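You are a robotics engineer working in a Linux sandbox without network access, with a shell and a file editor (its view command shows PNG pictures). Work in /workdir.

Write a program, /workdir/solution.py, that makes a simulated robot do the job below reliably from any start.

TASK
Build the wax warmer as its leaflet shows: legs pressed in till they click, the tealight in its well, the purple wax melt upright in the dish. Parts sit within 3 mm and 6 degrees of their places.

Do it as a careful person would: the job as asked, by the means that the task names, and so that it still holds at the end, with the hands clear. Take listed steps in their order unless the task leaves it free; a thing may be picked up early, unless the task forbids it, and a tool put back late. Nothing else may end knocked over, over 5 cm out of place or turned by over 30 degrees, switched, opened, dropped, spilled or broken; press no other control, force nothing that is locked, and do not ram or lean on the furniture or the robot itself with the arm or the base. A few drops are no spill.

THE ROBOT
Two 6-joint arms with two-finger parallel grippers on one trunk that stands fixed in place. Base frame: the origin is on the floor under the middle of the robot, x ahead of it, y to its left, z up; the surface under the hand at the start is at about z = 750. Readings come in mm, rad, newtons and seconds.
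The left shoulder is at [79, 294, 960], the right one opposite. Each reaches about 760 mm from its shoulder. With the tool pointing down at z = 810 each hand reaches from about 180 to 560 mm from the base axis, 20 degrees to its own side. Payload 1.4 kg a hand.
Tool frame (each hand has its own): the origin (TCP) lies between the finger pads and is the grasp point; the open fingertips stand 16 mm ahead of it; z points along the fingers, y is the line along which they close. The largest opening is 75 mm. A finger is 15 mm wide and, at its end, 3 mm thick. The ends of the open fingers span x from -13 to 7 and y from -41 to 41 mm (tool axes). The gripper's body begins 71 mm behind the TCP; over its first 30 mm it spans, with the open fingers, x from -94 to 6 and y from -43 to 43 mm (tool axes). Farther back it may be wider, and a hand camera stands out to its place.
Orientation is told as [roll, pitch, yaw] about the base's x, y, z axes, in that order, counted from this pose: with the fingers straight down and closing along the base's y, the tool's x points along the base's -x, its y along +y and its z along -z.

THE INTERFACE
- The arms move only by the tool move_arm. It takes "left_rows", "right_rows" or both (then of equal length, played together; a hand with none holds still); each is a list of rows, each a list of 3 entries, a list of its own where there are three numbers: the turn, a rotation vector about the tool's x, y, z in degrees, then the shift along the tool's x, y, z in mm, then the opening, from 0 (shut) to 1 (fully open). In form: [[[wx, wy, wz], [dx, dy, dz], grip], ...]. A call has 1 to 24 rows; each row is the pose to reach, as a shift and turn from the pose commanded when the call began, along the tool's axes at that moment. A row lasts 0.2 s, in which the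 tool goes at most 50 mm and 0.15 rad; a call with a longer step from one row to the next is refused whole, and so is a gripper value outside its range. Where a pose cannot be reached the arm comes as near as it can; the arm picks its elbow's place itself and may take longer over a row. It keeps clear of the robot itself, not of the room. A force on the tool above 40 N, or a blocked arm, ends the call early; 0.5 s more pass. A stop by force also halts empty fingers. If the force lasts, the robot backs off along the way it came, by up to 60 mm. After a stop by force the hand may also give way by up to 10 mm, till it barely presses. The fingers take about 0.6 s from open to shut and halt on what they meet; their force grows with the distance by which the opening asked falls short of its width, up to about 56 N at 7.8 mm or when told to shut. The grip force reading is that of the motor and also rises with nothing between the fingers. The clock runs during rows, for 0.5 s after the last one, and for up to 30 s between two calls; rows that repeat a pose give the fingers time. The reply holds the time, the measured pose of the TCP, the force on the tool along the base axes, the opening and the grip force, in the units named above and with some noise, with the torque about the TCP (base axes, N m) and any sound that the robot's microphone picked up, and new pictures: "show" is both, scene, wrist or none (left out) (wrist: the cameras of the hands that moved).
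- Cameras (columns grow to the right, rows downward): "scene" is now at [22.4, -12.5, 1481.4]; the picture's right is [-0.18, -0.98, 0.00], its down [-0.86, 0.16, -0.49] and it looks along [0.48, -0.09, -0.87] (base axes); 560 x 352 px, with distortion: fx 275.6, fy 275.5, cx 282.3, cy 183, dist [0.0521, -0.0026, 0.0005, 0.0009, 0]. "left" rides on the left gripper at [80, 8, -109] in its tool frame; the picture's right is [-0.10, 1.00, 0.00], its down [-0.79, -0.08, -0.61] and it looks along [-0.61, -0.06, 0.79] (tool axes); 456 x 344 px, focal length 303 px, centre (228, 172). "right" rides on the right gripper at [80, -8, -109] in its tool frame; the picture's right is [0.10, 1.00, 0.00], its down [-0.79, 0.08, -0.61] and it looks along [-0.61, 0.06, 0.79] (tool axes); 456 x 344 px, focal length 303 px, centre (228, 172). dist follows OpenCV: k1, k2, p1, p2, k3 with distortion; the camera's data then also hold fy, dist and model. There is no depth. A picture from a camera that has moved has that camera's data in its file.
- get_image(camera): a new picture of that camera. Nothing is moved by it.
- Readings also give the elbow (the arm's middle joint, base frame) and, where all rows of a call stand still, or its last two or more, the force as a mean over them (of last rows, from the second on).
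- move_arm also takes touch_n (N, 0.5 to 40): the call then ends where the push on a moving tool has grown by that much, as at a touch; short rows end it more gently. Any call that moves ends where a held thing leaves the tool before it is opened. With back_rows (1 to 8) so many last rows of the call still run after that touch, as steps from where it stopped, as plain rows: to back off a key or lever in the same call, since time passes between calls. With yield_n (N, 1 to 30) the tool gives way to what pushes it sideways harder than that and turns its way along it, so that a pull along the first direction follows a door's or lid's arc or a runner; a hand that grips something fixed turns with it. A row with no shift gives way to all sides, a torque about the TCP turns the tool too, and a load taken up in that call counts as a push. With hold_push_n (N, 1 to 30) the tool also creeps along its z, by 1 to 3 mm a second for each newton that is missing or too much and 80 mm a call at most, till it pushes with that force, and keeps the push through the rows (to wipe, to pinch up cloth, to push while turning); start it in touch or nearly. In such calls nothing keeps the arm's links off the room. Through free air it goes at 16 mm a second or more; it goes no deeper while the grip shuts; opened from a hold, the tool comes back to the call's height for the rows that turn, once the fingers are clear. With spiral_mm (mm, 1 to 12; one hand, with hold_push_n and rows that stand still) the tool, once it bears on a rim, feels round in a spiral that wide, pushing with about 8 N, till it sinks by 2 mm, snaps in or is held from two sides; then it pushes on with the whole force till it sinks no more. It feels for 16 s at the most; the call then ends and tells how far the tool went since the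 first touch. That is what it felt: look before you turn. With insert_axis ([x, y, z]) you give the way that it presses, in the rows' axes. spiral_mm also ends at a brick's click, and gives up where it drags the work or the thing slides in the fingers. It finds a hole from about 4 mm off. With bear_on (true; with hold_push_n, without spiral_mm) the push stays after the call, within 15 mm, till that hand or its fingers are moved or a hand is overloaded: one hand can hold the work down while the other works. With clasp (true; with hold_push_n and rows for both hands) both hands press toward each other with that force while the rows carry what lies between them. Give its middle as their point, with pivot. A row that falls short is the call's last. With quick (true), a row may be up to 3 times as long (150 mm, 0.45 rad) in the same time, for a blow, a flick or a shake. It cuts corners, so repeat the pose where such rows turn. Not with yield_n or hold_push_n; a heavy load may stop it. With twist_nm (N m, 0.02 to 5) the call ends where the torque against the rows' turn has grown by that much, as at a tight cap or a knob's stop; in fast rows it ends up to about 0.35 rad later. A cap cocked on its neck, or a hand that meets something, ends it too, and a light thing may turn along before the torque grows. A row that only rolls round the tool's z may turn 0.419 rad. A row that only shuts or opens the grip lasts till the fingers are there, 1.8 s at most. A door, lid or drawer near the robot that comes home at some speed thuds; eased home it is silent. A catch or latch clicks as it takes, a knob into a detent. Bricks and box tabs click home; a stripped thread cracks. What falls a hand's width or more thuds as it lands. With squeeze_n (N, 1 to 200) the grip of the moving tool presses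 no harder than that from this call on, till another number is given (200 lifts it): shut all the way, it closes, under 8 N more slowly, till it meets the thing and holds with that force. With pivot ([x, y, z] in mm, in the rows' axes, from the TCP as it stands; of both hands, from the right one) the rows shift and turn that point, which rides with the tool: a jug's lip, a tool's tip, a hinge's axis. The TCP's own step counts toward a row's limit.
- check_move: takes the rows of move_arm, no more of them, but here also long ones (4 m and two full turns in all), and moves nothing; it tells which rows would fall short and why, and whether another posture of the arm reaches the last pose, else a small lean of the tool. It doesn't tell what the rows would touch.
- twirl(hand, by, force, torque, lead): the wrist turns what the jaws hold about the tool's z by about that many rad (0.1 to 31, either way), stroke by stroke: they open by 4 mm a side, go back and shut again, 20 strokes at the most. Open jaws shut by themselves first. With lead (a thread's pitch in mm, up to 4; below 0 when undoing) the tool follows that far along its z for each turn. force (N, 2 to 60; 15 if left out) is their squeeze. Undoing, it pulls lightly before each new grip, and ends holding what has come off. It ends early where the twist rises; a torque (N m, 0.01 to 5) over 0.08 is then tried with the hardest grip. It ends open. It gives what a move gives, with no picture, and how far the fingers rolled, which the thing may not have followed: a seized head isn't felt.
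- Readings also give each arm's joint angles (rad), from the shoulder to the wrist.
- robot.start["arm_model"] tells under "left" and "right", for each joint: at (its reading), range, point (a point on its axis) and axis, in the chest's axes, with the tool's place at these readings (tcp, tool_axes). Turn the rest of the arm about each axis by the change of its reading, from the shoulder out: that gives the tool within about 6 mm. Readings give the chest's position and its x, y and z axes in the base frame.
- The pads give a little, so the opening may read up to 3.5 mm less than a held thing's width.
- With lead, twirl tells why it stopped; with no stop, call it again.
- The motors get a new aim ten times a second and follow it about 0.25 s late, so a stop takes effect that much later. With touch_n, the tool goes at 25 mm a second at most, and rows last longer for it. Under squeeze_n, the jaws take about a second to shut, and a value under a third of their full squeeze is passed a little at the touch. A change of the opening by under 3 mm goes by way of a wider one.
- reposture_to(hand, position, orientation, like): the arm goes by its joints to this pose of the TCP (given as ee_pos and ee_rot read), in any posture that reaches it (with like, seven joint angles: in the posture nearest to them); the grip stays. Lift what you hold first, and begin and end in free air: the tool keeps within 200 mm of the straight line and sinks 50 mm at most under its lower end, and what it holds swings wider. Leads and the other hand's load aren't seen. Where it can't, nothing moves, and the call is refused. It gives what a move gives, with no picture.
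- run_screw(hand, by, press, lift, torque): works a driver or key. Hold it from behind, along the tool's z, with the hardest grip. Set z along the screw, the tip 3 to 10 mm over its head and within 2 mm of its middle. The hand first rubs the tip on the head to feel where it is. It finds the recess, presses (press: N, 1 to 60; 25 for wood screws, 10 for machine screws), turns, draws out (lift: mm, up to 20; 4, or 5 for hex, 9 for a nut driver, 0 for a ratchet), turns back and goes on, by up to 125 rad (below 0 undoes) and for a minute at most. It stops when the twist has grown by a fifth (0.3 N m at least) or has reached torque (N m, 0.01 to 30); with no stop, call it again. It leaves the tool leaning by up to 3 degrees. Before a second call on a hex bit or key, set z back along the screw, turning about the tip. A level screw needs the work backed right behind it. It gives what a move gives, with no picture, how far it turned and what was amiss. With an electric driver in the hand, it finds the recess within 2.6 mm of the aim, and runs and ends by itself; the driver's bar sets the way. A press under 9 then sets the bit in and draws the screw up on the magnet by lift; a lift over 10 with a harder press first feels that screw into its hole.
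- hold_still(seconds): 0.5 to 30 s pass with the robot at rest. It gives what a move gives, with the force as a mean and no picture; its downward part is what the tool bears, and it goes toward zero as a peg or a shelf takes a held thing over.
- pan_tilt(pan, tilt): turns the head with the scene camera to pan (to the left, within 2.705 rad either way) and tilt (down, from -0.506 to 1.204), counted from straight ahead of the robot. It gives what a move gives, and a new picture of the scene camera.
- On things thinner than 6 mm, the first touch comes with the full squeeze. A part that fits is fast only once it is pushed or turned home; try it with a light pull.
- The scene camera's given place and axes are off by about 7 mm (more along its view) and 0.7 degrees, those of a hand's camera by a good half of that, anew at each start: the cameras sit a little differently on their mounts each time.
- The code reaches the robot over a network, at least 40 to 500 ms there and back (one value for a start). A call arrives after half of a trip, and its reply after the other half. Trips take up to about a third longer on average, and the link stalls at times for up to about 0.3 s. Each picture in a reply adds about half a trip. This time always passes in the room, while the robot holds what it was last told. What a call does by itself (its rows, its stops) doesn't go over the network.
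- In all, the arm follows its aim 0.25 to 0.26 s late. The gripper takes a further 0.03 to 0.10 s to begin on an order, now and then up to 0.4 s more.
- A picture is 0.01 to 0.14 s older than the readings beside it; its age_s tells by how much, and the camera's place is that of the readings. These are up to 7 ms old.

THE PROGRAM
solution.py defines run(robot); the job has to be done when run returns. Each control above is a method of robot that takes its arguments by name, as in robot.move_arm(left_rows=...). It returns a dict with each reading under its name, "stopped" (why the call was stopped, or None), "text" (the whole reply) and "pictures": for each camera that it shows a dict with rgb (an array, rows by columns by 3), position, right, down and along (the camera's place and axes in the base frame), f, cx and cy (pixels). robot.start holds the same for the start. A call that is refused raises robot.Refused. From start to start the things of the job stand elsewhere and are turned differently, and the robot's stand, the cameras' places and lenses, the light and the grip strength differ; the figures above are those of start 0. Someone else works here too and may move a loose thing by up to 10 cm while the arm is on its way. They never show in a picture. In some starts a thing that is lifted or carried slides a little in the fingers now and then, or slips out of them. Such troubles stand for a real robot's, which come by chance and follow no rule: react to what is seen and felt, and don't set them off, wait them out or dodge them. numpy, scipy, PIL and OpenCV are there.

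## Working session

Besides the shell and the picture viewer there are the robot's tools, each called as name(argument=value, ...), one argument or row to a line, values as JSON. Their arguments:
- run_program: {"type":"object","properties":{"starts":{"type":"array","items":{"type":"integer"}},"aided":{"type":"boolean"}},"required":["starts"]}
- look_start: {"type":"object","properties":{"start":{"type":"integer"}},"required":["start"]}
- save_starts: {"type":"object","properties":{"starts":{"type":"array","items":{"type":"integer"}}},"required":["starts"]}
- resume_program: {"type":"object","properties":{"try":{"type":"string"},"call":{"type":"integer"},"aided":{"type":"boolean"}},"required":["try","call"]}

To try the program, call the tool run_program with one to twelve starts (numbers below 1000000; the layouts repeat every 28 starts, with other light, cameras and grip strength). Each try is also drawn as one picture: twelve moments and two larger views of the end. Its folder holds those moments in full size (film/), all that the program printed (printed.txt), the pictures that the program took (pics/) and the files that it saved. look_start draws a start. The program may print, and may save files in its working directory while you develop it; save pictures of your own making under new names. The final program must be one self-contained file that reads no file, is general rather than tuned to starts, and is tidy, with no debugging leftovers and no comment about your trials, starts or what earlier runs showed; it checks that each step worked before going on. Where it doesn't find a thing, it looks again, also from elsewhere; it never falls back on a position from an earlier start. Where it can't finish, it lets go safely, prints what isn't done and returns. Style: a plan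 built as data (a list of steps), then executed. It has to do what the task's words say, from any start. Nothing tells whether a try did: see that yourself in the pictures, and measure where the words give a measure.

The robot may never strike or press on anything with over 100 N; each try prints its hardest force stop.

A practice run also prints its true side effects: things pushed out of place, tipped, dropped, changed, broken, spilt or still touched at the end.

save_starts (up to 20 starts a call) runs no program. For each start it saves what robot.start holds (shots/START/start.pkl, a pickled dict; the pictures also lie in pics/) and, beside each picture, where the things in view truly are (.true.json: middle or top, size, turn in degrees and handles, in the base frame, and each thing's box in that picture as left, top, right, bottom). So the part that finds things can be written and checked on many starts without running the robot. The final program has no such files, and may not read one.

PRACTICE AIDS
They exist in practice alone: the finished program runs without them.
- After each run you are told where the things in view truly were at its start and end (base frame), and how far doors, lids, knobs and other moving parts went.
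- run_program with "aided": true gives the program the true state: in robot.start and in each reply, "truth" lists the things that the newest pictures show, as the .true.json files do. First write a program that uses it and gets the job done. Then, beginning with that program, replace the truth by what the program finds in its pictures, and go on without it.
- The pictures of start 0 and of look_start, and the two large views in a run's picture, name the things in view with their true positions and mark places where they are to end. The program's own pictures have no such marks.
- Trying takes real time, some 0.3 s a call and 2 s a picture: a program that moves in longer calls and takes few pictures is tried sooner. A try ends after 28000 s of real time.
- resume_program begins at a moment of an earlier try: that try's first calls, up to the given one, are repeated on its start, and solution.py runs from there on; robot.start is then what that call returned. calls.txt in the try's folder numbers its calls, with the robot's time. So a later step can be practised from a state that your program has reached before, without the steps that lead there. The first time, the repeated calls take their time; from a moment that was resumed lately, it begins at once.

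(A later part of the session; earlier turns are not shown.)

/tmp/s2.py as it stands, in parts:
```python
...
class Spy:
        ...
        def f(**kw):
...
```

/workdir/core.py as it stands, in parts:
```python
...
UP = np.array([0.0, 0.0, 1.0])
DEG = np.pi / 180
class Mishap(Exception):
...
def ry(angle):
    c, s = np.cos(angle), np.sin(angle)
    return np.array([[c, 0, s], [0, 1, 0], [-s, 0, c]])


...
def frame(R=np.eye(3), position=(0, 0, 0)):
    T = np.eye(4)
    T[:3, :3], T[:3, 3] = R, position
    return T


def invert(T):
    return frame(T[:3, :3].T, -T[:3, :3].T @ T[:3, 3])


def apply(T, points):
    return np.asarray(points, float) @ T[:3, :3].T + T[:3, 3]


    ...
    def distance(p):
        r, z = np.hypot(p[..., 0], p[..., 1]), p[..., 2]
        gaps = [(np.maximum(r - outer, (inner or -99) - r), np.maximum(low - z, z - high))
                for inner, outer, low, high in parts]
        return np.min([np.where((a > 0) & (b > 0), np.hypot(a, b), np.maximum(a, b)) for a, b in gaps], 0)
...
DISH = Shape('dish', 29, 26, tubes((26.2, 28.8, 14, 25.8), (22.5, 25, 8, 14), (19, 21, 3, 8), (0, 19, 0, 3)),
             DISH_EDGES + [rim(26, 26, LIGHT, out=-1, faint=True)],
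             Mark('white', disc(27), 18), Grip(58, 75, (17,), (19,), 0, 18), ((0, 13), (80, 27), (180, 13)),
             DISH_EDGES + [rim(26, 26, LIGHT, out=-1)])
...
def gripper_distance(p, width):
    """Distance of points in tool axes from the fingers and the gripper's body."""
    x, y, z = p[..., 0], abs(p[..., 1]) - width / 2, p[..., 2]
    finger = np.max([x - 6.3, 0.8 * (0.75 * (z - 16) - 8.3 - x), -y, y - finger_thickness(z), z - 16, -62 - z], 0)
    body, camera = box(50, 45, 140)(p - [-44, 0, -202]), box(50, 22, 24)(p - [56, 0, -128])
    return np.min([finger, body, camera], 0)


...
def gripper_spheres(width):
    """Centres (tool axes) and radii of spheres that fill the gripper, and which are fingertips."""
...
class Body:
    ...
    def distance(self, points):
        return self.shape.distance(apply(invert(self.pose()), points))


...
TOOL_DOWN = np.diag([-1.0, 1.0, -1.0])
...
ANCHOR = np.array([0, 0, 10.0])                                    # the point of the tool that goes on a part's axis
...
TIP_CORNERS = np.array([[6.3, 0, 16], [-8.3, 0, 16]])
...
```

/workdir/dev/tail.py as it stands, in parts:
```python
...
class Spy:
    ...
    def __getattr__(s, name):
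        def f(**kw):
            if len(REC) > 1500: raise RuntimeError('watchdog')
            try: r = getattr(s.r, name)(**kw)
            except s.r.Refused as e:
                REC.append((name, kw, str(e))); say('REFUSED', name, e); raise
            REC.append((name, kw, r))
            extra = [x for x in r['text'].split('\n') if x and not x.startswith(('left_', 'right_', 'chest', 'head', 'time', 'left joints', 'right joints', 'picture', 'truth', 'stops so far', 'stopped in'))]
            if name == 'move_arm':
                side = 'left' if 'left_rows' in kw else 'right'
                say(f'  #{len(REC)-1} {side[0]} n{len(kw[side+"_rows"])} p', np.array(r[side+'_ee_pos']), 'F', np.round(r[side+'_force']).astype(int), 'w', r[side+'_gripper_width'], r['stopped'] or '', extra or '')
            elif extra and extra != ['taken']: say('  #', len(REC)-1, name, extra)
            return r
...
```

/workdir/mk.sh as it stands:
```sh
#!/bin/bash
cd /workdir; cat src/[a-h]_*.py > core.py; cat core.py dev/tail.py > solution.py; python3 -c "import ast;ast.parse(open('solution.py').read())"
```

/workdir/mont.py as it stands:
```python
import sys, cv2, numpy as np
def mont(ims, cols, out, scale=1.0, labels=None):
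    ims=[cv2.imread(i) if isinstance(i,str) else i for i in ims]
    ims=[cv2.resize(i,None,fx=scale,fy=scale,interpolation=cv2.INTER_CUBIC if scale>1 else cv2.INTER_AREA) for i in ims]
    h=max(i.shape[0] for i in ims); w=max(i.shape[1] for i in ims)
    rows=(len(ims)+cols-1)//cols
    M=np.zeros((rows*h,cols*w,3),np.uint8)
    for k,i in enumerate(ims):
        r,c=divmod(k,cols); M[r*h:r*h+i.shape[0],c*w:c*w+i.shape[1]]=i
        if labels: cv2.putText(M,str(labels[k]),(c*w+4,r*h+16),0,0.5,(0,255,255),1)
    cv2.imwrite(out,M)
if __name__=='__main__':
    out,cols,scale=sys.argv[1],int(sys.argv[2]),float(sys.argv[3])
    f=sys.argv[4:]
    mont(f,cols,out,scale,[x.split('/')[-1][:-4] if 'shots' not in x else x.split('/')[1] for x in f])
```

run_program(
  starts=[18,19,20,21,22,23,24,25,26,27],
  aided=false,
)

```text
start 18: the program ran to its end; ended at 710 s after 436 calls; force stops 0; side effects: none; picture: runs/049_start18/film.png
truly, at the start (base frame, mm): warmer base middle [413.0, -100.0, 761.0], turned 114.0 degrees; beeswax tealight middle [346.0, -379.0, 758.0], turned -135.0 degrees; dish ring middle [388.0, 98.0, 768.0], turned -48.0 degrees; warmer dish middle [358.0, -255.0, 763.0], turned 3.0 degrees; wax melt middle [289.0, -103.0, 762.0], turned 153.0 degrees; warmer leg middle [542.0, 129.0, 810.0], turned 117.0 degrees; warmer leg middle [565.0, 85.0, 810.0], turned 117.0 degrees; warmer leg middle [587.0, 40.0, 810.0], turned 117.0 degrees; wick pin middle [229.0, 471.0, 807.0], turned 90.0 degrees; pin block middle [230.0, 470.0, 767.0], turned -90.0 degrees; ball mould leaflet middle [438.0, 610.0, 883.0], turned -90.0 degrees; ring rest middle [388.0, 98.0, 757.0], turned -68.0 degrees; wax warmer leaflet middle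 [516.0, -402.0, 883.0], turned -88.0 degrees; leg block middle [565.0, 85.0, 761.0], turned -63.0 degrees
truly, at the end (base frame, mm): warmer base middle [413.0, -100.0, 761.0], turned 114.0 degrees; dish ring middle [413.0, -100.0, 851.0], turned -6.0 degrees; warmer dish middle [413.0, -100.0, 854.0], turned 24.0 degrees; wax melt middle [412.0, -100.0, 858.0], turned 165.0 degrees; warmer leg middle [418.0, -59.0, 810.0], turned 94.0 degrees; warmer leg middle [376.0, -116.0, 810.0], turned 63.0 degrees; wick pin middle [229.0, 471.0, 807.0], turned 90.0 degrees; pin block middle [230.0, 470.0, 767.0], turned -90.0 degrees; ball mould leaflet middle [438.0, 610.0, 883.0], turned -90.0 degrees; wax warmer leaflet middle [516.0, -402.0, 883.0], turned -88.0 degrees; mould tube middle [318.0, -877.0, 809.0], turned 90.0 degrees

start 19: the program ran to its end; ended at 906 s after 472 calls; force stops 0; side effects: none; picture: runs/049_start19/film.png
truly, at the start (base frame, mm): warmer base middle [345.0, -39.0, 761.0], turned -97.0 degrees; beeswax tealight middle [477.0, -23.0, 758.0], turned -72.0 degrees; dish ring middle [292.0, 139.0, 768.0], turned -81.0 degrees; warmer dish middle [275.0, -165.0, 763.0], turned -158.0 degrees; wax melt middle [369.0, 256.0, 762.0], turned -36.0 degrees; warmer leg middle [437.0, 207.0, 810.0], turned 98.0 degrees; warmer leg middle [443.0, 157.0, 810.0], turned 98.0 degrees; warmer leg middle [450.0, 108.0, 810.0], turned 98.0 degrees; ring rest middle [292.0, 139.0, 757.0], turned -101.0 degrees; leg block middle [443.0, 157.0, 761.0], turned -82.0 degrees; wax warmer leaflet middle [461.0, -343.0, 883.0], turned -86.0 degrees
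truly, at the end (base frame, mm): warmer base middle [345.0, -39.0, 761.0], turned -96.0 degrees; dish ring middle [346.0, -38.0, 851.0], turned -97.0 degrees; warmer dish middle [345.0, -39.0, 854.0], turned -129.0 degrees; wax melt middle [345.0, -38.0, 858.0], turned -70.0 degrees; warmer leg middle [321.0, -72.0, 810.0], turned 52.0 degrees; warmer leg middle [329.0, -1.0, 810.0], turned 123.0 degrees; warmer leg middle [386.0, -44.0, 810.0], turned 123.0 degrees; wick pin middle [179.0, 521.0, 807.0], turned 90.0 degrees; pin block middle [180.0, 520.0, 767.0], turned -90.0 degrees; ball mould leaflet middle [389.0, 660.0, 883.0], turned -90.0 degrees; clamp ring middle [50.0, 535.0, 767.0], turned 90.0 degrees; upper mould half middle [20.0, 650.0, 774.0], turned 90.0 degrees; mould tube middle [212.0, -827.0, 809.0], turned 90.0 degrees; mould tube middle [268.0, -827.0, 809.0], turned 90.0 degrees; wax warmer leaflet middle [461.0, -343.0, 883.0], turned -86.0 degrees; mould tube middle [212.0, -883.0, 809.0], turned 90.0 degrees
the dish is not where it was; trying again

start 20: the program ran to its end; ended at 748 s after 425 calls; force stops 0; side effects: none; picture: runs/049_start20/film.png
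truly, at the start (base frame, mm): warmer base middle [462.0, -8.0, 761.0], turned 23.0 degrees; beeswax tealight middle [290.0, 47.0, 758.0], turned -138.0 degrees; dish ring middle [290.0, 179.0, 768.0], turned -95.0 degrees; warmer dish middle [308.0, -72.0, 763.0], turned -33.0 degrees; wax melt middle [224.0, -26.0, 762.0], turned -59.0 degrees; warmer leg middle [427.0, 227.0, 810.0], turned 101.0 degrees; warmer leg middle [436.0, 177.0, 810.0], turned 101.0 degrees; warmer leg middle [446.0, 128.0, 810.0], turned 101.0 degrees; ring rest middle [290.0, 179.0, 757.0], turned -115.0 degrees; leg block middle [436.0, 177.0, 761.0], turned -79.0 degrees; wax warmer leaflet middle [494.0, -310.0, 883.0], turned -90.0 degrees; pin block middle [180.0, 570.0, 767.0], turned -90.0 degrees
truly, at the end (base frame, mm): warmer base middle [462.0, -8.0, 761.0], turned 23.0 degrees; beeswax tealight middle [462.0, -7.0, 775.0], turned -126.0 degrees; dish ring middle [461.0, -8.0, 851.0], turned -97.0 degrees; warmer dish middle [461.0, -7.0, 854.0], turned -42.0 degrees; wax melt middle [461.0, -8.0, 858.0], turned 52.0 degrees; warmer leg middle [437.0, -41.0, 810.0], turned 31.0 degrees; warmer leg middle [445.0, 30.0, 810.0], turned 133.0 degrees; pin block middle [180.0, 570.0, 767.0], turned -90.0 degrees; clamp ring middle [50.0, 585.0, 767.0], turned 90.0 degrees; ball mould leaflet middle [389.0, 710.0, 883.0], turned -90.0 degrees; mould tube middle [212.0, -777.0, 809.0], turned 90.0 degrees; mould tube middle [268.0, -777.0, 809.0], turned 90.0 degrees; upper mould half middle [20.0, 700.0, 774.0], turned 90.0 degrees; mould tube middle [212.0, -833.0, 809.0], turned 90.0 degrees; mould tube middle [268.0, -833.0, 809.0], turned 90.0 degrees; tube block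 middle [240.0, -805.0, 761.0], turned -90.0 degrees

start 21: the program ran to its end; ended at 861 s after 501 calls; force stops 4, the hardest at 46 N; side effects: none; picture: runs/049_start21/film.png
truly, at the start (base frame, mm): warmer base middle [395.0, -91.0, 761.0], turned -24.0 degrees; beeswax tealight middle [535.0, -108.0, 758.0], turned -90.0 degrees; dish ring middle [311.0, 104.0, 768.0], turned -62.0 degrees; warmer dish middle [305.0, -312.0, 763.0], turned -142.0 degrees; wax melt middle [247.0, -29.0, 762.0], turned -177.0 degrees; warmer leg middle [459.0, 120.0, 810.0], turned 127.0 degrees; warmer leg middle [489.0, 80.0, 810.0], turned 127.0 degrees; warmer leg middle [520.0, 40.0, 810.0], turned 127.0 degrees; ring rest middle [311.0, 104.0, 757.0], turned -82.0 degrees; leg block middle [489.0, 80.0, 761.0], turned -53.0 degrees; pin block middle [180.0, 470.0, 767.0], turned -90.0 degrees; wax warmer leaflet middle [480.0, -401.0, 883.0], turned -88.0 degrees
truly, at the end (base frame, mm): warmer base middle [395.0, -84.0, 761.0], turned -23.0 degrees; beeswax tealight middle [396.0, -85.0, 775.0], turned -54.0 degrees; dish ring middle [396.0, -85.0, 851.0], turned -23.0 degrees; warmer dish middle [395.0, -85.0, 854.0], turned -78.0 degrees; wax melt middle [396.0, -85.0, 858.0], turned -160.0 degrees; warmer leg middle [412.0, -47.0, 810.0], turned 123.0 degrees; warmer leg middle [355.0, -90.0, 810.0], turned 96.0 degrees; wick pin middle [179.0, 471.0, 807.0], turned 90.0 degrees; pin block middle [180.0, 470.0, 767.0], turned -90.0 degrees; ball mould leaflet middle [389.0, 610.0, 883.0], turned -90.0 degrees; wax warmer leaflet middle [503.0, -350.0, 883.0], turned -90.0 degrees; mould tube middle [268.0, -877.0,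 809.0], turned 90.0 degrees
the right arm was stopped in row 6 (right hand): the force on the tool passed its limit at 40 N (the readings are from after the stop); the commanded pose is now the measured one; trying again
the right arm has no free way; trying again
the right arm was stopped in row 4 (right hand): the force on the tool passed its limit at 46 N (the readings are from after the stop); the commanded pose is now the measured one; trying again
the right arm was stopped in row 6 (right hand): the force on the tool passed its limit at 40 N (the readings are from after the stop); the commanded pose is now the measured one; trying again
the left arm was stopped in row 6 (left hand): the force on the tool passed its limit at 43 N (the readings are from after the stop); the commanded pose is now the measured one; trying again
the right arm has no free way; trying again

start 22: the program ran to its end; ended at 6011 s after 2292 calls; force stops 0; side effects: none; picture: runs/049_start22/film.png
truly, at the start (base frame, mm): warmer base middle [433.0, -99.0, 761.0], turned 42.0 degrees; beeswax tealight middle [316.0, -162.0, 758.0], turned -7.0 degrees; dish ring middle [349.0, 85.0, 768.0], turned -63.0 degrees; warmer dish middle [378.0, -278.0, 763.0], turned 81.0 degrees; wax melt middle [569.0, -19.0, 762.0], turned -149.0 degrees; warmer leg middle [485.0, 122.0, 810.0], turned 87.0 degrees; warmer leg middle [482.0, 72.0, 810.0], turned 87.0 degrees; warmer leg middle [479.0, 22.0, 810.0], turned 87.0 degrees; ring rest middle [349.0, 85.0, 757.0], turned -83.0 degrees; leg block middle [482.0, 72.0, 761.0], turned -93.0 degrees; wax warmer leaflet middle [544.0, -410.0, 883.0], turned -90.0 degrees; pin block middle [230.0, 470.0, 767.0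], turned -90.0 degrees
truly, at the end (base frame, mm): warmer base middle [433.0, -99.0, 761.0], turned 43.0 degrees; beeswax tealight middle [433.0, -99.0, 775.0], turned -3.0 degrees; dish ring middle [433.0, -99.0, 851.0], turned -78.0 degrees; warmer dish middle [585.0, 333.0, 763.0], turned 68.0 degrees; wax melt middle [182.0, 542.0, 763.0], turned -149.0 degrees; warmer leg middle [405.0, -68.0, 810.0], turned 61.0 degrees; warmer leg middle [421.0, -138.0, 810.0], turned 42.0 degrees; warmer leg middle [473.0, -90.0, 810.0], turned 42.0 degrees; wick pin middle [229.0, 470.0, 807.0], turned 90.0 degrees; pin block middle [230.0, 470.0, 767.0], turned -90.0 degrees; ball mould leaflet middle [438.0, 610.0, 883.0], turned -90.0 degrees; wax warmer leaflet middle [544.0, -410.0, 883.0], turned -90.0 degrees; mould tube middle [318.0, -877.0, 809.0], turned 90.0 degrees
the tealight is not where it was; trying again
cannot see the melt where it was put; trying again
cannot find the melt; trying again
cannot find the melt; trying again
cannot find the melt; trying again
cannot find the melt; trying again
cannot find the melt; trying again
cannot find the melt; trying again
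giving up: cannot find the melt
not done: melt in the dish

start 23: the program ran to its end; ended at 697 s after 450 calls; force stops 0; side effects: none; picture: runs/049_start23/film.png
truly, at the start (base frame, mm): warmer base middle [515.0, -145.0, 761.0], turned 52.0 degrees; beeswax tealight middle [407.0, -339.0, 758.0], turned 169.0 degrees; dish ring middle [423.0, 26.0, 768.0], turned -58.0 degrees; warmer dish middle [358.0, -211.0, 763.0], turned 99.0 degrees; wax melt middle [361.0, -119.0, 762.0], turned 26.0 degrees; warmer leg middle [555.0, 125.0, 810.0], turned 98.0 degrees; warmer leg middle [563.0, 75.0, 810.0], turned 98.0 degrees; warmer leg middle [570.0, 26.0, 810.0], turned 98.0 degrees; wick pin middle [279.0, 421.0, 807.0], turned 90.0 degrees; pin block middle [280.0, 420.0, 767.0], turned -90.0 degrees; ball mould leaflet middle [489.0, 560.0, 883.0], turned -90.0 degrees; ring rest middle [423.0, 26.0, 757.0], turned -78.0 degrees; wax warmer leaflet middle [587.0, -461.0, 883.0], turned -91.0 degrees
truly, at the end (base frame, mm): warmer base middle [515.0, -146.0, 761.0], turned 52.0 degrees; beeswax tealight middle [516.0, -146.0, 775.0], turned -159.0 degrees; dish ring middle [515.0, -146.0, 851.0], turned -67.0 degrees; warmer dish middle [515.0, -146.0, 854.0], turned 98.0 degrees; wax melt middle [515.0, -146.0, 858.0], turned 16.0 degrees; warmer leg middle [510.0, -186.0, 810.0], turned 72.0 degrees; warmer leg middle [553.0, -130.0, 810.0], turned 113.0 degrees; warmer leg middle [483.0, -121.0, 810.0], turned 83.0 degrees; wick pin middle [279.0, 421.0, 807.0], turned 90.0 degrees; pin block middle [280.0, 420.0, 767.0], turned -90.0 degrees; ball mould leaflet middle [489.0, 560.0, 883.0], turned -90.0 degrees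; wax warmer leaflet middle [587.0, -461.0, 883.0], turned -91.0 degrees

start 24: the program ran to its end; ended at 660 s after 429 calls; force stops 0; side effects: none; picture: runs/049_start24/film.png
truly, at the start (base frame, mm): warmer base middle [366.0, -94.0, 761.0], turned -156.0 degrees; beeswax tealight middle [251.0, -107.0, 758.0], turned -49.0 degrees; dish ring middle [314.0, 88.0, 768.0], turned -83.0 degrees; warmer dish middle [300.0, -237.0, 763.0], turned -61.0 degrees; wax melt middle [528.0, 24.0, 762.0], turned -65.0 degrees; warmer leg middle [427.0, 163.0, 810.0], turned 103.0 degrees; warmer leg middle [438.0, 114.0, 810.0], turned 103.0 degrees; warmer leg middle [449.0, 66.0, 810.0], turned 103.0 degrees; ring rest middle [314.0, 88.0, 757.0], turned -103.0 degrees; leg block middle [438.0, 114.0, 761.0], turned -77.0 degrees; wax warmer leaflet middle [475.0, -411.0, 883.0], turned -89.0 degrees; pin block middle [180.0, 470.0, 767.0], turned -90.0 degrees
truly, at the end (base frame, mm): warmer base middle [366.0, -94.0, 761.0], turned -156.0 degrees; dish ring middle [367.0, -95.0, 851.0], turned -157.0 degrees; warmer dish middle [366.0, -95.0, 854.0], turned -78.0 degrees; wax melt middle [366.0, -93.0, 858.0], turned -112.0 degrees; warmer leg middle [326.0, -90.0, 810.0], turned 64.0 degrees; warmer leg middle [391.0, -61.0, 810.0], turned 92.0 degrees; wick pin middle [179.0, 471.0, 807.0], turned 90.0 degrees; pin block middle [180.0, 470.0, 767.0], turned -90.0 degrees; ball mould leaflet middle [388.0, 610.0, 883.0], turned -90.0 degrees; clamp ring middle [50.0, 485.0, 767.0], turned 90.0 degrees; upper mould half middle [20.0, 600.0, 774.0], turned 90.0 degrees; wax warmer leaflet middle [475.0, -411.0, 883.0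], turned -89.0 degrees; mould tube middle [212.0, -877.0, 809.0], turned 90.0 degrees; mould tube middle [268.0, -877.0, 809.0], turned 90.0 degrees

start 25: the program ran to its end; ended at 668 s after 406 calls; force stops 0; side effects: none; picture: runs/049_start25/film.png
truly, at the start (base frame, mm): warmer base middle [401.0, -37.0, 761.0], turned -116.0 degrees; beeswax tealight middle [287.0, -184.0, 758.0], turned -179.0 degrees; dish ring middle [250.0, 170.0, 768.0], turned -95.0 degrees; warmer dish middle [251.0, -307.0, 763.0], turned 0.0 degrees; wax melt middle [289.0, 50.0, 762.0], turned 84.0 degrees; warmer leg middle [400.0, 220.0, 810.0], turned 89.0 degrees; warmer leg middle [399.0, 170.0, 810.0], turned 89.0 degrees; warmer leg middle [399.0, 120.0, 810.0], turned 89.0 degrees; ring rest middle [250.0, 170.0, 757.0], turned -115.0 degrees; leg block middle [399.0, 170.0, 761.0], turned -91.0 degrees; wax warmer leaflet middle [440.0, -356.0, 883.0], turned -89.0 degrees; ball mould leaflet middle [339.0, 660.0, 883.0], turned -90.0 degrees
truly, at the end (base frame, mm): warmer base middle [401.0, -37.0, 761.0], turned -116.0 degrees; beeswax tealight middle [402.0, -37.0, 775.0], turned -166.0 degrees; dish ring middle [402.0, -38.0, 851.0], turned -117.0 degrees; warmer dish middle [401.0, -38.0, 854.0], turned 125.0 degrees; wax melt middle [402.0, -37.0, 858.0], turned 57.0 degrees; warmer leg middle [367.0, -60.0, 810.0], turned 44.0 degrees; warmer leg middle [399.0, 4.0, 810.0], turned 74.0 degrees; pin block middle [130.0, 520.0, 767.0], turned -90.0 degrees; ball mould leaflet middle [339.0, 660.0, 883.0], turned -90.0 degrees; clamp ring middle [0.0, 535.0, 767.0], turned 90.0 degrees; wax warmer leaflet middle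 [440.0, -356.0, 883.0], turned -89.0 degrees; mould tube middle [162.0, -827.0, 809.0], turned 90.0 degrees; mould tube middle [218.0, -827.0, 809.0], turned 90.0 degrees; mould tube middle [162.0, -883.0, 809.0], turned 90.0 degrees; mould tube middle [218.0, -883.0, 809.0], turned 90.0 degrees; tube block middle [190.0, -855.0, 761.0], turned -90.0 degrees

start 26: the program ran to its end; ended at 734 s after 403 calls; force stops 0; side effects: none; picture: runs/049_start26/film.png
truly, at the start (base frame, mm): warmer base middle [491.0, -54.0, 761.0], turned -163.0 degrees; beeswax tealight middle [308.0, -70.0, 758.0], turned -173.0 degrees; dish ring middle [334.0, 81.0, 768.0], turned -82.0 degrees; warmer dish middle [359.0, -422.0, 763.0], turned 52.0 degrees; wax melt middle [297.0, -208.0, 762.0], turned 131.0 degrees; warmer leg middle [537.0, 168.0, 810.0], turned 107.0 degrees; warmer leg middle [551.0, 120.0, 810.0], turned 107.0 degrees; warmer leg middle [566.0, 73.0, 810.0], turned 107.0 degrees; ring rest middle [334.0, 81.0, 757.0], turned -102.0 degrees; leg block middle [551.0, 120.0, 761.0], turned -73.0 degrees; wax warmer leaflet middle [544.0, -360.0, 883.0], turned -90.0 degrees
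truly, at the end (base frame, mm): warmer base middle [490.0, -54.0, 761.0], turned -162.0 degrees; beeswax tealight middle [491.0, -54.0, 775.0], turned 175.0 degrees; dish ring middle [491.0, -54.0, 851.0], turned -42.0 degrees; warmer dish middle [490.0, -55.0, 854.0], turned 101.0 degrees; wax melt middle [490.0, -53.0, 858.0], turned 148.0 degrees; warmer leg middle [518.0, -23.0, 810.0], turned 137.0 degrees; warmer leg middle [451.0, -45.0, 810.0], turned 87.0 degrees; wick pin middle [229.0, 521.0, 807.0], turned 90.0 degrees; pin block middle [230.0, 520.0, 767.0], turned -90.0 degrees; ball mould leaflet middle [438.0, 660.0, 883.0], turned -90.0 degrees; mould tube middle [262.0, -827.0, 809.0], turned 90.0 degrees; mould tube middle [318.0, -827.0, 809.0], turned 90.0 degrees; mould tube middle [262.0, -883.0, 809.0], turned 90.0 degrees

start 27: the program ran to its end; ended at 720 s after 428 calls; force stops 0; side effects: none; picture: runs/049_start27/film.png
truly, at the start (base frame, mm): warmer base middle [478.0, -110.0, 761.0], turned -87.0 degrees; beeswax tealight middle [422.0, -414.0, 758.0], turned -57.0 degrees; dish ring middle [433.0, 84.0, 768.0], turned -37.0 degrees; warmer dish middle [400.0, -283.0, 763.0], turned 115.0 degrees; wax melt middle [359.0, -130.0, 762.0], turned -136.0 degrees; warmer leg middle [626.0, 80.0, 810.0], turned 88.0 degrees; warmer leg middle [624.0, 30.0, 810.0], turned 88.0 degrees; warmer leg middle [622.0, -20.0, 810.0], turned 88.0 degrees; wick pin middle [279.0, 471.0, 807.0], turned 90.0 degrees; pin block middle [280.0, 470.0, 767.0], turned -90.0 degrees; clamp ring middle [150.0, 485.0, 767.0], turned 90.0 degrees; ball mould leaflet middle [488.0, 610.0, 883.0], turned -90.0 degrees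; ring rest middle [433.0, 84.0, 757.0], turned -57.0 degrees; wax warmer leaflet middle [574.0, -402.0, 883.0], turned -93.0 degrees; leg block middle [624.0, 30.0, 761.0], turned -92.0 degrees
truly, at the end (base frame, mm): warmer base middle [477.0, -110.0, 761.0], turned -87.0 degrees; beeswax tealight middle [477.0, -110.0, 775.0], turned -14.0 degrees; dish ring middle [478.0, -110.0, 851.0], turned -88.0 degrees; warmer dish middle [477.0, -110.0, 854.0], turned 138.0 degrees; wax melt middle [477.0, -110.0, 858.0], turned -143.0 degrees; warmer leg middle [456.0, -75.0, 810.0], turned 63.0 degrees; warmer leg middle [459.0, -146.0, 810.0], turned 82.0 degrees; warmer leg middle [519.0, -108.0, 810.0], turned 75.0 degrees; wick pin middle [279.0, 471.0, 807.0], turned 90.0 degrees; clamp ring middle [150.0, 485.0, 767.0], turned 90.0 degrees; pin block middle [280.0, 470.0, 767.0], turned -90.0 degrees; ball mould leaflet middle [488.0, 610.0, 883.0], turned -90.0 degrees; mould tube middle [312.0, -877.0, 809.0], turned 90.0 degrees; wax warmer leaflet middle [574.0, -402.0, 883.0], turned -93.0 degrees
```

View /workdir/runs/049_start21/film.png

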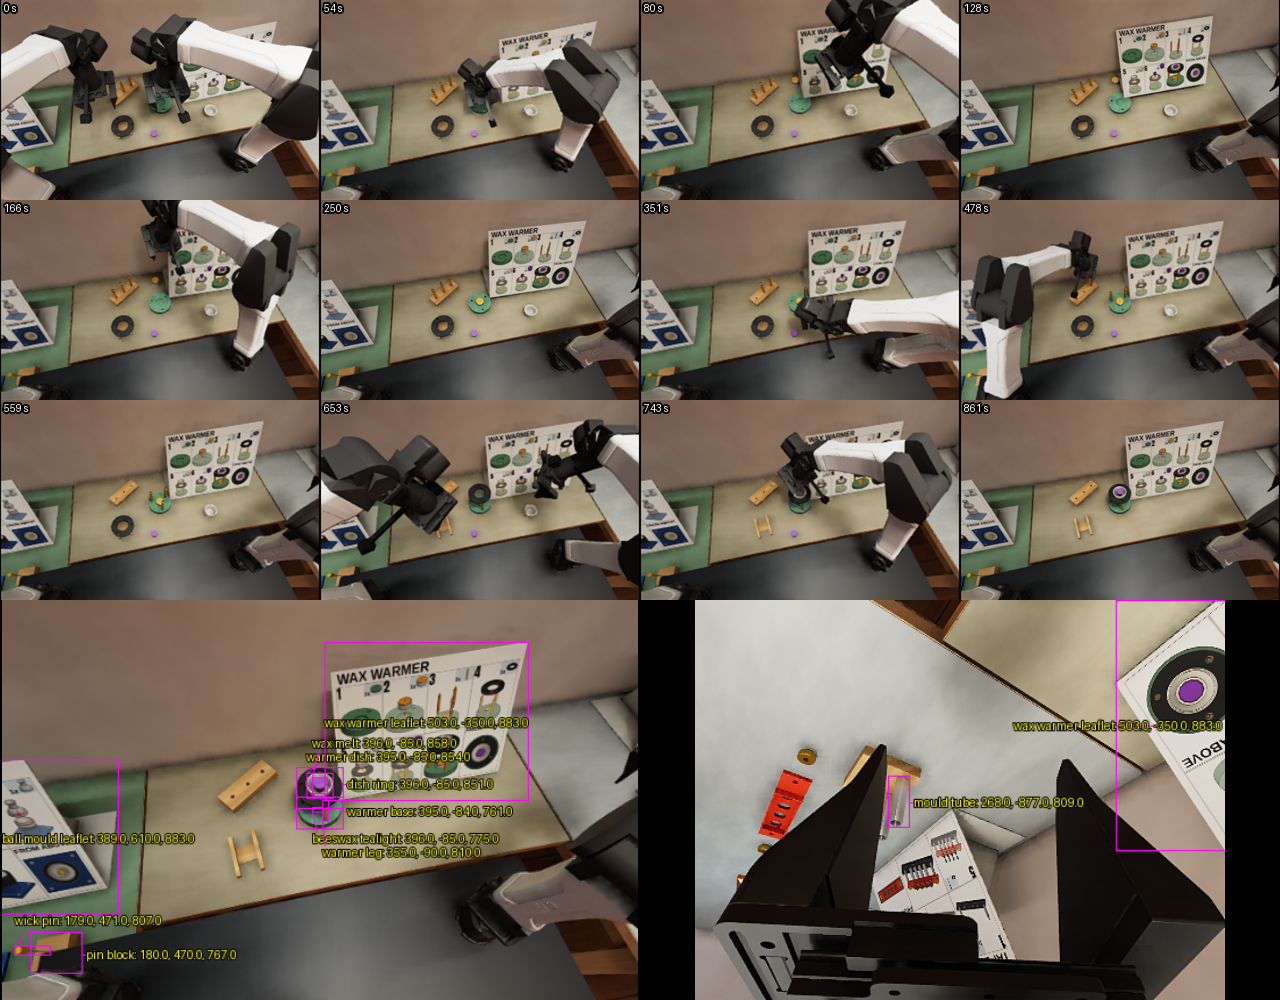

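```bash
cd /workdir; ls runs/049_start21 runs/049_start22; ls runs/049_start21/pics | head -50 | grep png | tr '\n' ' '; head -70 runs/049_start21/calls.txt | cut -c1-100 | sed -n 1,8p; grep -n -i "force\|stop" runs/049_start21/calls.txt | cut -c1-140 | head
```

```text
runs/049_start21:
calls.txt
film
film.png
pics
printed.txt
solution.py

runs/049_start22:
calls.txt
film
film.png
pics
printed.txt
solution.py
000_left.png 000_right.png 000_scene.png 007_scene.png 012_left.png 016_left.png 023_right.png 026_right.png 030_right.png 034_scene.png 035_scene.png 036_scene.png 045_scene.png 047_scene.png 056_scene.png 064_scene.png 075_scene.png 077_scene.png 084_right.png 087_right.png 093_right.png 096_right.png 101_right.png 104_right.png 111_right.png 1 2.5 s move_arm
2 7.0 s move_arm
3 9.7 s move_arm
4 14.6 s move_arm
5 14.8 s get_image
6 22.7 s move_arm
7 25.6 s move_arm
8 26.8 s hold_still
```

```bash
cd /workdir && sed -i 's/if len(REC) > 1500:/if len(REC) > 800:/' dev/tail.py && ./mk.sh
```

```text
(no output)
```

run_program(
  starts=[21,22],
  aided=true,
)

```text
start 21: the program ran to its end; ended at 1177 s after 616 calls; force stops 0; side effects: none; picture: runs/050_start21/film.png
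truly, at the start (base frame, mm): warmer base middle [395.0, -91.0, 761.0], turned -24.0 degrees; beeswax tealight middle [535.0, -108.0, 758.0], turned -90.0 degrees; dish ring middle [311.0, 104.0, 768.0], turned -62.0 degrees; warmer dish middle [305.0, -312.0, 763.0], turned -142.0 degrees; wax melt middle [247.0, -29.0, 762.0], turned -177.0 degrees; warmer leg middle [459.0, 120.0, 810.0], turned 127.0 degrees; warmer leg middle [489.0, 80.0, 810.0], turned 127.0 degrees; warmer leg middle [520.0, 40.0, 810.0], turned 127.0 degrees; ring rest middle [311.0, 104.0, 757.0], turned -82.0 degrees; leg block middle [489.0, 80.0, 761.0], turned -53.0 degrees; pin block middle [180.0, 470.0, 767.0], turned -90.0 degrees; wax warmer leaflet middle [480.0, -401.0, 883.0], turned -88.0 degrees
truly, at the end (base frame, mm): warmer base middle [395.0, -91.0, 761.0], turned -24.0 degrees; beeswax tealight middle [396.0, -92.0, 775.0], turned -62.0 degrees; dish ring middle [396.0, -92.0, 851.0], turned -144.0 degrees; warmer dish middle [395.0, -92.0, 854.0], turned -78.0 degrees; wax melt middle [396.0, -92.0, 858.0], turned 152.0 degrees; warmer leg middle [420.0, -125.0, 810.0], turned 86.0 degrees; warmer leg middle [412.0, -54.0, 810.0], turned 126.0 degrees; warmer leg middle [355.0, -96.0, 810.0], turned 87.0 degrees; wick pin middle [179.0, 471.0, 807.0], turned 90.0 degrees; pin block middle [180.0, 470.0, 767.0], turned -90.0 degrees; ball mould leaflet middle [389.0, 610.0, 883.0], turned -90.0 degrees; wax warmer leaflet middle [480.0, -401.0, 883.0], turned -88.0 degrees; mould tube middle [212.0, -877.0, 809.0], turned 90.0 degrees; mould tube middle [268.0, -877.0, 809.0], turned 90.0 degrees
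the right arm has no free way; trying again
the left arm was stopped in row 5 (left hand): the held thing left the tool; the commanded pose is now the measured one; trying again
the left arm was stopped in row 6 (left hand): the held thing left the tool; the commanded pose is now the measured one; trying again

start 22: the program ran to its end; ended at 716 s after 394 calls; force stops 0; side effects: none; picture: runs/050_start22/film.png
truly, at the start (base frame, mm): warmer base middle [433.0, -99.0, 761.0], turned 42.0 degrees; beeswax tealight middle [316.0, -162.0, 758.0], turned -7.0 degrees; dish ring middle [349.0, 85.0, 768.0], turned -63.0 degrees; warmer dish middle [378.0, -278.0, 763.0], turned 81.0 degrees; wax melt middle [569.0, -19.0, 762.0], turned -149.0 degrees; warmer leg middle [485.0, 122.0, 810.0], turned 87.0 degrees; warmer leg middle [482.0, 72.0, 810.0], turned 87.0 degrees; warmer leg middle [479.0, 22.0, 810.0], turned 87.0 degrees; ring rest middle [349.0, 85.0, 757.0], turned -83.0 degrees; leg block middle [482.0, 72.0, 761.0], turned -93.0 degrees; wax warmer leaflet middle [544.0, -410.0, 883.0], turned -90.0 degrees; pin block middle [230.0, 470.0, 767.0], turned -90.0 degrees
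truly, at the end (base frame, mm): warmer base middle [433.0, -99.0, 761.0], turned 42.0 degrees; beeswax tealight middle [433.0, -98.0, 775.0], turned 3.0 degrees; dish ring middle [433.0, -99.0, 851.0], turned -78.0 degrees; warmer dish middle [432.0, -99.0, 854.0], turned 110.0 degrees; wax melt middle [432.0, -99.0, 858.0], turned -108.0 degrees; warmer leg middle [405.0, -68.0, 810.0], turned 62.0 degrees; warmer leg middle [420.0, -138.0, 810.0], turned 40.0 degrees; warmer leg middle [473.0, -90.0, 810.0], turned 42.0 degrees; wick pin middle [229.0, 471.0, 807.0], turned 90.0 degrees; pin block middle [230.0, 470.0, 767.0], turned -90.0 degrees; ball mould leaflet middle [438.0, 610.0, 883.0], turned -90.0 degrees; wax warmer leaflet middle [544.0, -410.0, 883.0], turned -90.0 degrees; mould tube middle [262.0, -877.0, 809.0], turned 90.0 degrees; mould tube middle [318.0, -877.0, 809.0], turned 90.0 degrees
```

View /workdir/runs/049_start22/film.png

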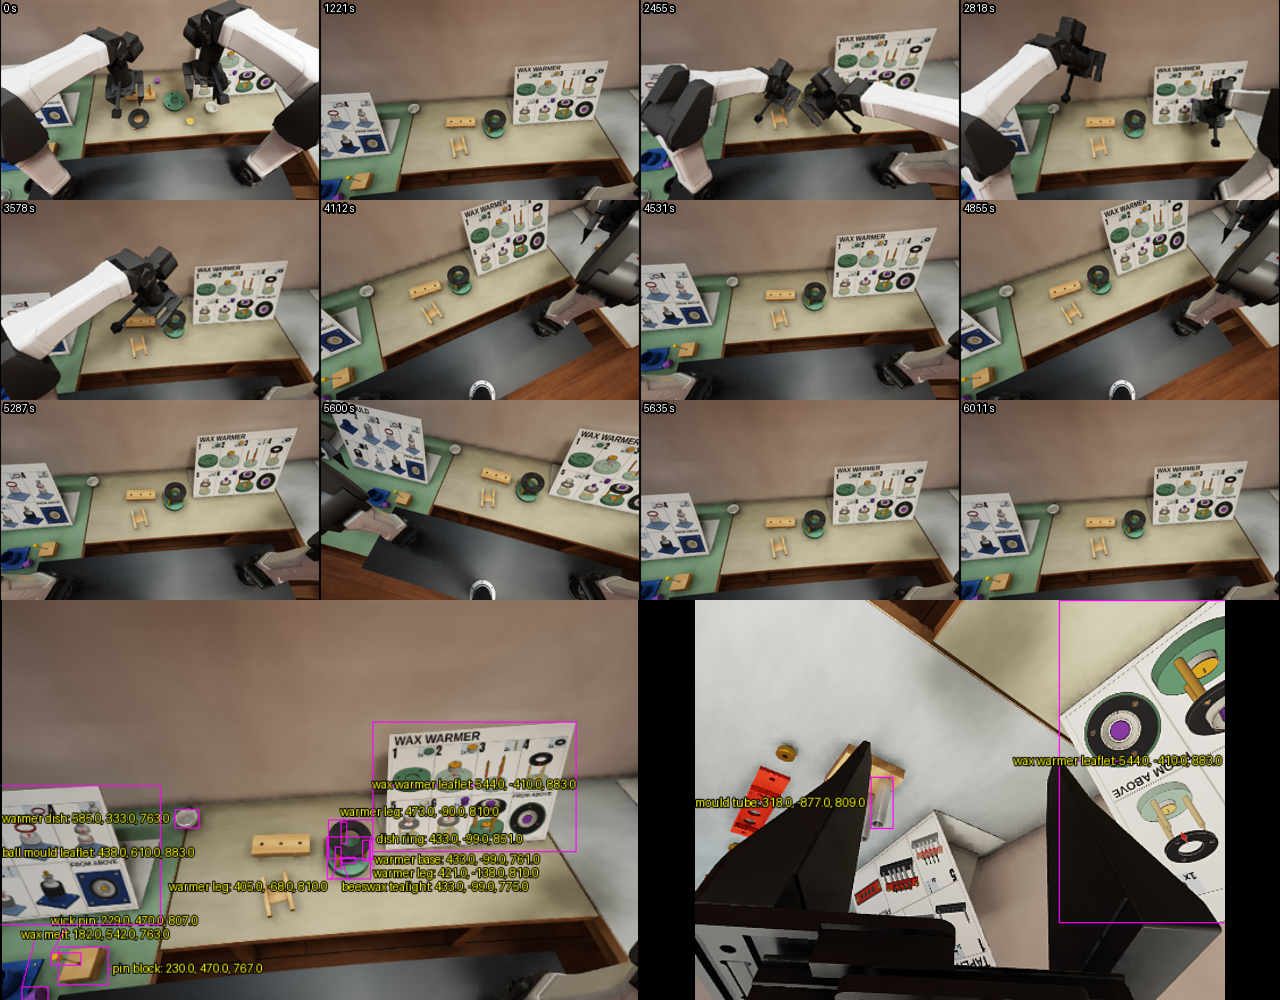

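```bash
cd /workdir && ls runs/049_start22/pics | grep png | sort -n | awk -F_ '$1>360 && $1<500' | sed 's/.png//' | tr '\n' ' '; echo; grep -n "no free way" -B22 runs/050_start21/dbg.txt | sed 's/  */ /g' | cut -c1-150 | tail -24; grep "GRASP\|MISHAP" runs/050_start21/dbg.txt | cut -c1-120 | head -4
```

```text
363_right 364_left 370_scene 374_right 377_right 380_right 383_right 387_right 393_right 398_right 399_left 403_right 404_left 409_right 410_left 415_right 416_left 422_scene 428_left 431_left 437_left 440_left 444_left 448_left 453_left 454_right 461_left 462_right 466_left 467_right 475_left 476_right 480_left 481_right 486_left 487_right 492_scene 493_scene 499_right 
12- pic #9 l base(143 100 d8.8)
13- #10 l n14 p [396. -34.3 860.2] F [-2 1 -1] w 75.0 
14- pic #12 l base(145 97 d4.0)
15- #13 l n11 p [ 248.9 121.8 1057.2] F [ 1 -1 1] w 75.0 
16- #14 l n22 p [ 192.5 527.3 1056.3] F [0 1 0] w 75.0 
17- #15 r n19 p [ 301.6 -146.7 886.9] F [1 0 1] w 75.0 
18- pic #17 r base(139 100 d23.1)
19- #18 r n3 p [ 322.1 -158.6 833.4] F [-1 0 1] w 75.0 
20- pic #20 r base(144 98 d2.3)
21- #21 r n9 p [341.1 -93.1 845.1] F [-2 -1 0] w 75.0 
22- pic #23 r base(140 98 d2.1)
23- #24 r n9 p [ 255.2 -142.9 1054.9] F [0 1 0] w 75.0 
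24- #25 r n21 p [ 182.2 -518.6 1052. ] F [0 1 0] w 75.0 
25- pic #26 s 
26-survey cpu 5
27- pic #27 s base(81 100 d0.2) leg b(13 92 d0.1) ring(96 94 d0.1) dish(42 100 d0.1) teali(16 86 d0.0) melt(15 100 d0.1)
28-INJECTED
29-survey cpu 5
30- pic #28 s base(81 100 d0.2) leg b(13 92 d0.1) ring(96 94 d0.0) dish(42 100 d0.1) teali(16 86 d0.0) melt(15 100 d0.0)
31-GRASP tealight in its well right pitch 35 h 25 head 0 q [0.4 0.8 1.6 0.2 1.8 0.4] to [404.7 -87.1 766.9] cpu 7
32-pick cpu 7
33- #29 r n2 p [ 181.8 -518.9 1052. ] F [ 0 0 -1] w 65.9 
34:MISHAP the right arm has no free way
GRASP tealight in its well right pitch 35 h 25 head 0 q [0.4 0.8 1.6 0.2 1.8 0.4] to [404.7 -87.1 766.9] cpu 7
MISHAP the right arm has no free way
GRASP tealight in its well right pitch 35 h 25 head 0 q [0.4 0.8 1.6 0.2 1.8 0.4] to [404.7 -87.1 766.9] cpu 9
GRASP first leg pressed in left pitch 35 h 61 head -22 q [0.4 0.5 2.  0.1 1.6 0. ] to [ 431.2 -119.1  760.8] cpu 17
```

```bash
cd /workdir && cat > pm.py <<'EOF'
# pm.py RUN scale cols name[:crop]... montage of a try's own pictures
import sys,cv2,glob
from mont import mont
run=sorted(glob.glob(f'/workdir/runs/{sys.argv[1]}*'))[-1]; ims=[]; lab=[]
for a in sys.argv[4:]:
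    n,*c=a.split(':'); im=cv2.imread(glob.glob(f'{run}/pics/{int(n):03d}_*.png')[0])
    if c: x0,y0,x1,y1=map(int,c[0].split(',')); im=im[y0:y1,x0:x1]
    ims.append(cv2.resize(im,None,fx=float(sys.argv[2]),fy=float(sys.argv[2]),interpolation=cv2.INTER_CUBIC)); lab.append(n)
mont(ims,int(sys.argv[3]),'/workdir/v/a.png',1,lab)
EOF
c=:120,30,340,230; python3 pm.py 049_start22 1.4 4 466$c 475$c 480$c 486$c 467$c 476$c 481$c 487$c; sed -n 476,493p runs/049_start22/calls.txt | tr '\n' ';'; sed -n 33,42p runs/050_start21/dbg.txt | sed 's/  */ /g' | cut -c1-130
```

```text
476 886.6 s move_arm;477 891.0 s move_arm;478 895.7 s move_arm;479 901.7 s move_arm;480 904.3 s move_arm;481 905.6 s hold_still;482 905.9 s get_image;483 906.3 s get_image;484 910.9 s move_arm;485 915.7 s move_arm;486 918.2 s move_arm;487 922.3 s move_arm;488 928.6 s move_arm;489 930.8 s move_arm;490 936.2 s move_arm;491 937.5 s hold_still;492 937.8 s get_image;493 938.3 s get_image; #29 r n2 p [ 181.8 -518.9 1052. ] F [ 0 0 -1] w 65.9 
MISHAP the right arm has no free way
back_off cpu 7
survey cpu 7
 pic #30 s base(81 100 d0.1) leg b(13 92 d0.1) ring(96 94 d0.0) dish(42 100 d0.1) teali(16 86 d0.0) melt(15 100 d0.0)
GRASP tealight in its well right pitch 35 h 25 head 0 q [0.4 0.8 1.6 0.2 1.8 0.4] to [404.7 -87.1 766.9] cpu 9
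pick cpu 9
 #31 r n2 p [ 181.8 -518.9 1052. ] F [ 0 -1 0] w 65.9 
 #32 r n24 p [ 541.2 -109.4 992.3] F [-3 -1 -2] w 65.9 
 #33 r n7 p [ 533.4 -113.3 849.8] F [ 1 -1 0] w 65.9 
```

View /workdir/v/a.png

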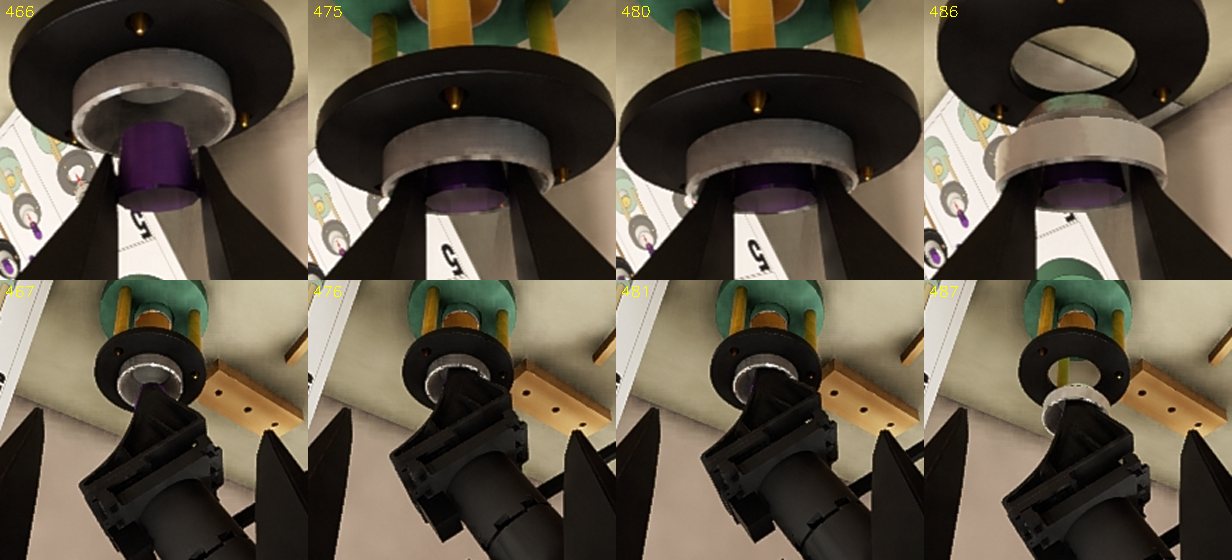

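```bash
cd /workdir && cat > /tmp/c.py <<'EOF'
import sys; sys.path.insert(0,'/workdir')
from core import *
t=np.arange(0,360,2)*DEG
P=np.vstack([np.stack([26*np.cos(t),26*np.sin(t),0*t+z-5],1) for z in (26,24,22,20)])
for tips in (15,17,18.5):
  for w in (34.5,32.5):
    out=[]
    for pitch in range(-10,-60,-5):
        R=ry(pitch*DEG)@TOOL_DOWN; h=tips-((TIP_CORNERS-ANCHOR)@R[2]).min(); H=frame(R,np.array([0,0,h])-R@ANCHOR)
        c,r,tp=gripper_spheres(37.5); m=(DISH.distance(apply(H,c)+5*UP)-r)[tp].min()
        out.append('%d:%.1f(%.1f)'%(-pitch,gripper_distance(apply(invert(H),P),w).min(),m))
    print(tips,w,' '.join(out))
EOF
python3 /tmp/c.py; grep -h "GRASP melt in" runs/04[0-8]*/dbg.txt runs/050*/dbg.txt | awk '{print $8}' | sort -n | uniq -c | tr '\n' ' '; grep "GRASP melt in" runs/050_start22/dbg.txt | cut -c1-100;  grep "GRASP melt in" runs/0[345]*/dbg.txt | awk '$8>35{print $1,$8}'; sed -n '/GRASP melt in/,$p' runs/050_start22/dbg.txt | grep " = off\|^release" -A0 | tail -4;  sed -n '/GRASP melt in/,$p' runs/050_start22/dbg.txt | grep "^release" -A3 | cut -c1-90
```

```text
15 34.5 10:2.4(1.5) 15:2.6(1.5) 20:2.8(1.8) 25:2.9(2.4) 30:2.9(3.1) 35:3.1(3.2) 40:2.9(2.9) 45:2.8(2.5) 50:2.6(2.2) 55:2.1(1.9)
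15 32.5 10:2.9(1.5) 15:3.1(1.5) 20:3.5(1.8) 25:3.7(2.4) 30:3.7(3.1) 35:3.8(3.2) 40:3.5(2.9) 45:3.3(2.5) 50:3.1(2.2) 55:2.6(1.9)
17 34.5 10:2.7(1.7) 15:3.1(2.2) 20:3.2(2.9) 25:3.2(3.4) 30:3.6(3.4) 35:3.6(3.5) 40:3.5(3.5) 45:3.4(3.6) 50:3.2(3.5) 55:3.1(3.0)
17 32.5 10:3.4(1.7) 15:3.8(2.2) 20:3.8(2.9) 25:3.8(3.4) 30:4.2(3.4) 35:4.3(3.5) 40:4.1(3.5) 45:4.0(3.6) 50:3.8(3.5) 55:3.5(3.0)
18.5 34.5 10:3.2(2.4) 15:3.2(3.2) 20:3.2(3.3) 25:3.9(3.4) 30:4.3(3.5) 35:4.1(3.5) 40:4.0(3.6) 45:3.9(3.6) 50:3.8(3.6) 55:3.7(3.6)
18.5 32.5 10:3.8(2.4) 15:3.8(3.2) 20:3.8(3.3) 25:4.2(3.4) 30:4.8(3.5) 35:4.8(3.5) 40:4.7(3.6) 45:4.5(3.6) 50:4.4(3.6) 55:4.3(3.6)
     55 25      23 30      16 35       1 50       1 65 GRASP melt in the dish right pitch 35 h 32 head -10 q [0.5 1.1 1.1 0.5 2.  0.6] to [ 431.8 -112.2  8
runs/032_start3/dbg.txt:GRASP 45
runs/032_start3/dbg.txt:GRASP 65
runs/032_start3/dbg.txt:GRASP 45
runs/035_start2/dbg.txt:GRASP 50
runs/040_start99/dbg.txt:GRASP 65
runs/046_start252/dbg.txt:GRASP 50
  = off [ 0.3  0.  -0. ] tilt 0.5 in hand [ 9.3 -0.1 27.1] -33.3
release cpu 56
--
  = off [ 0.1 -0.  -0.8] tilt 0.6
release cpu 56
  #384 r n2 p [427.  -97.5 879.7] F [-1  0  0] w 34.6  
  #385 r n5 p [428.5 -96.8 897.3] F [1 2 0] w 34.6  
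  #386 r n2 p [429.4 -96.7 917.1] F [-1  0  0] w 34.6  
```

```bash
cd /workdir && c=:180,0,500,240; python3 pm.py 049_start21 1.2 4 7$c 36$c 45$c 56$c; sed -n 26,50p runs/049_start21/calls.txt | tr '\n' ';'; ls runs/049_start21/film; grep "END leaflet" runs/050_start21/dbg.txt
```

```text
26 62.9 s get_image;27 63.2 s get_image;28 63.5 s get_image;29 66.5 s move_arm;30 72.8 s move_arm;31 74.6 s move_arm;32 77.0 s move_arm;33 80.1 s move_arm;34 84.4 s move_arm;35 84.6 s get_image;36 87.4 s move_arm;37 88.4 s get_image;38 91.0 s move_arm;39 97.2 s move_arm;40 99.7 s move_arm;41 101.0 s move_arm;42 104.1 s move_arm;43 108.7 s move_arm;44 108.9 s get_image;45 111.4 s move_arm;46 117.7 s move_arm;47 119.5 s move_arm;48 123.1 s move_arm;49 127.6 s move_arm;50 127.8 s get_image;00_0s.png
01_54s.png
02_80s.png
03_128s.png
04_166s.png
05_250s.png
06_351s.png
07_478s.png
08_559s.png
09_653s.png
10_743s.png
11_861s.png
END leaflet [ 497.3 -391.6  750. ] 3 tilt 0.0
```

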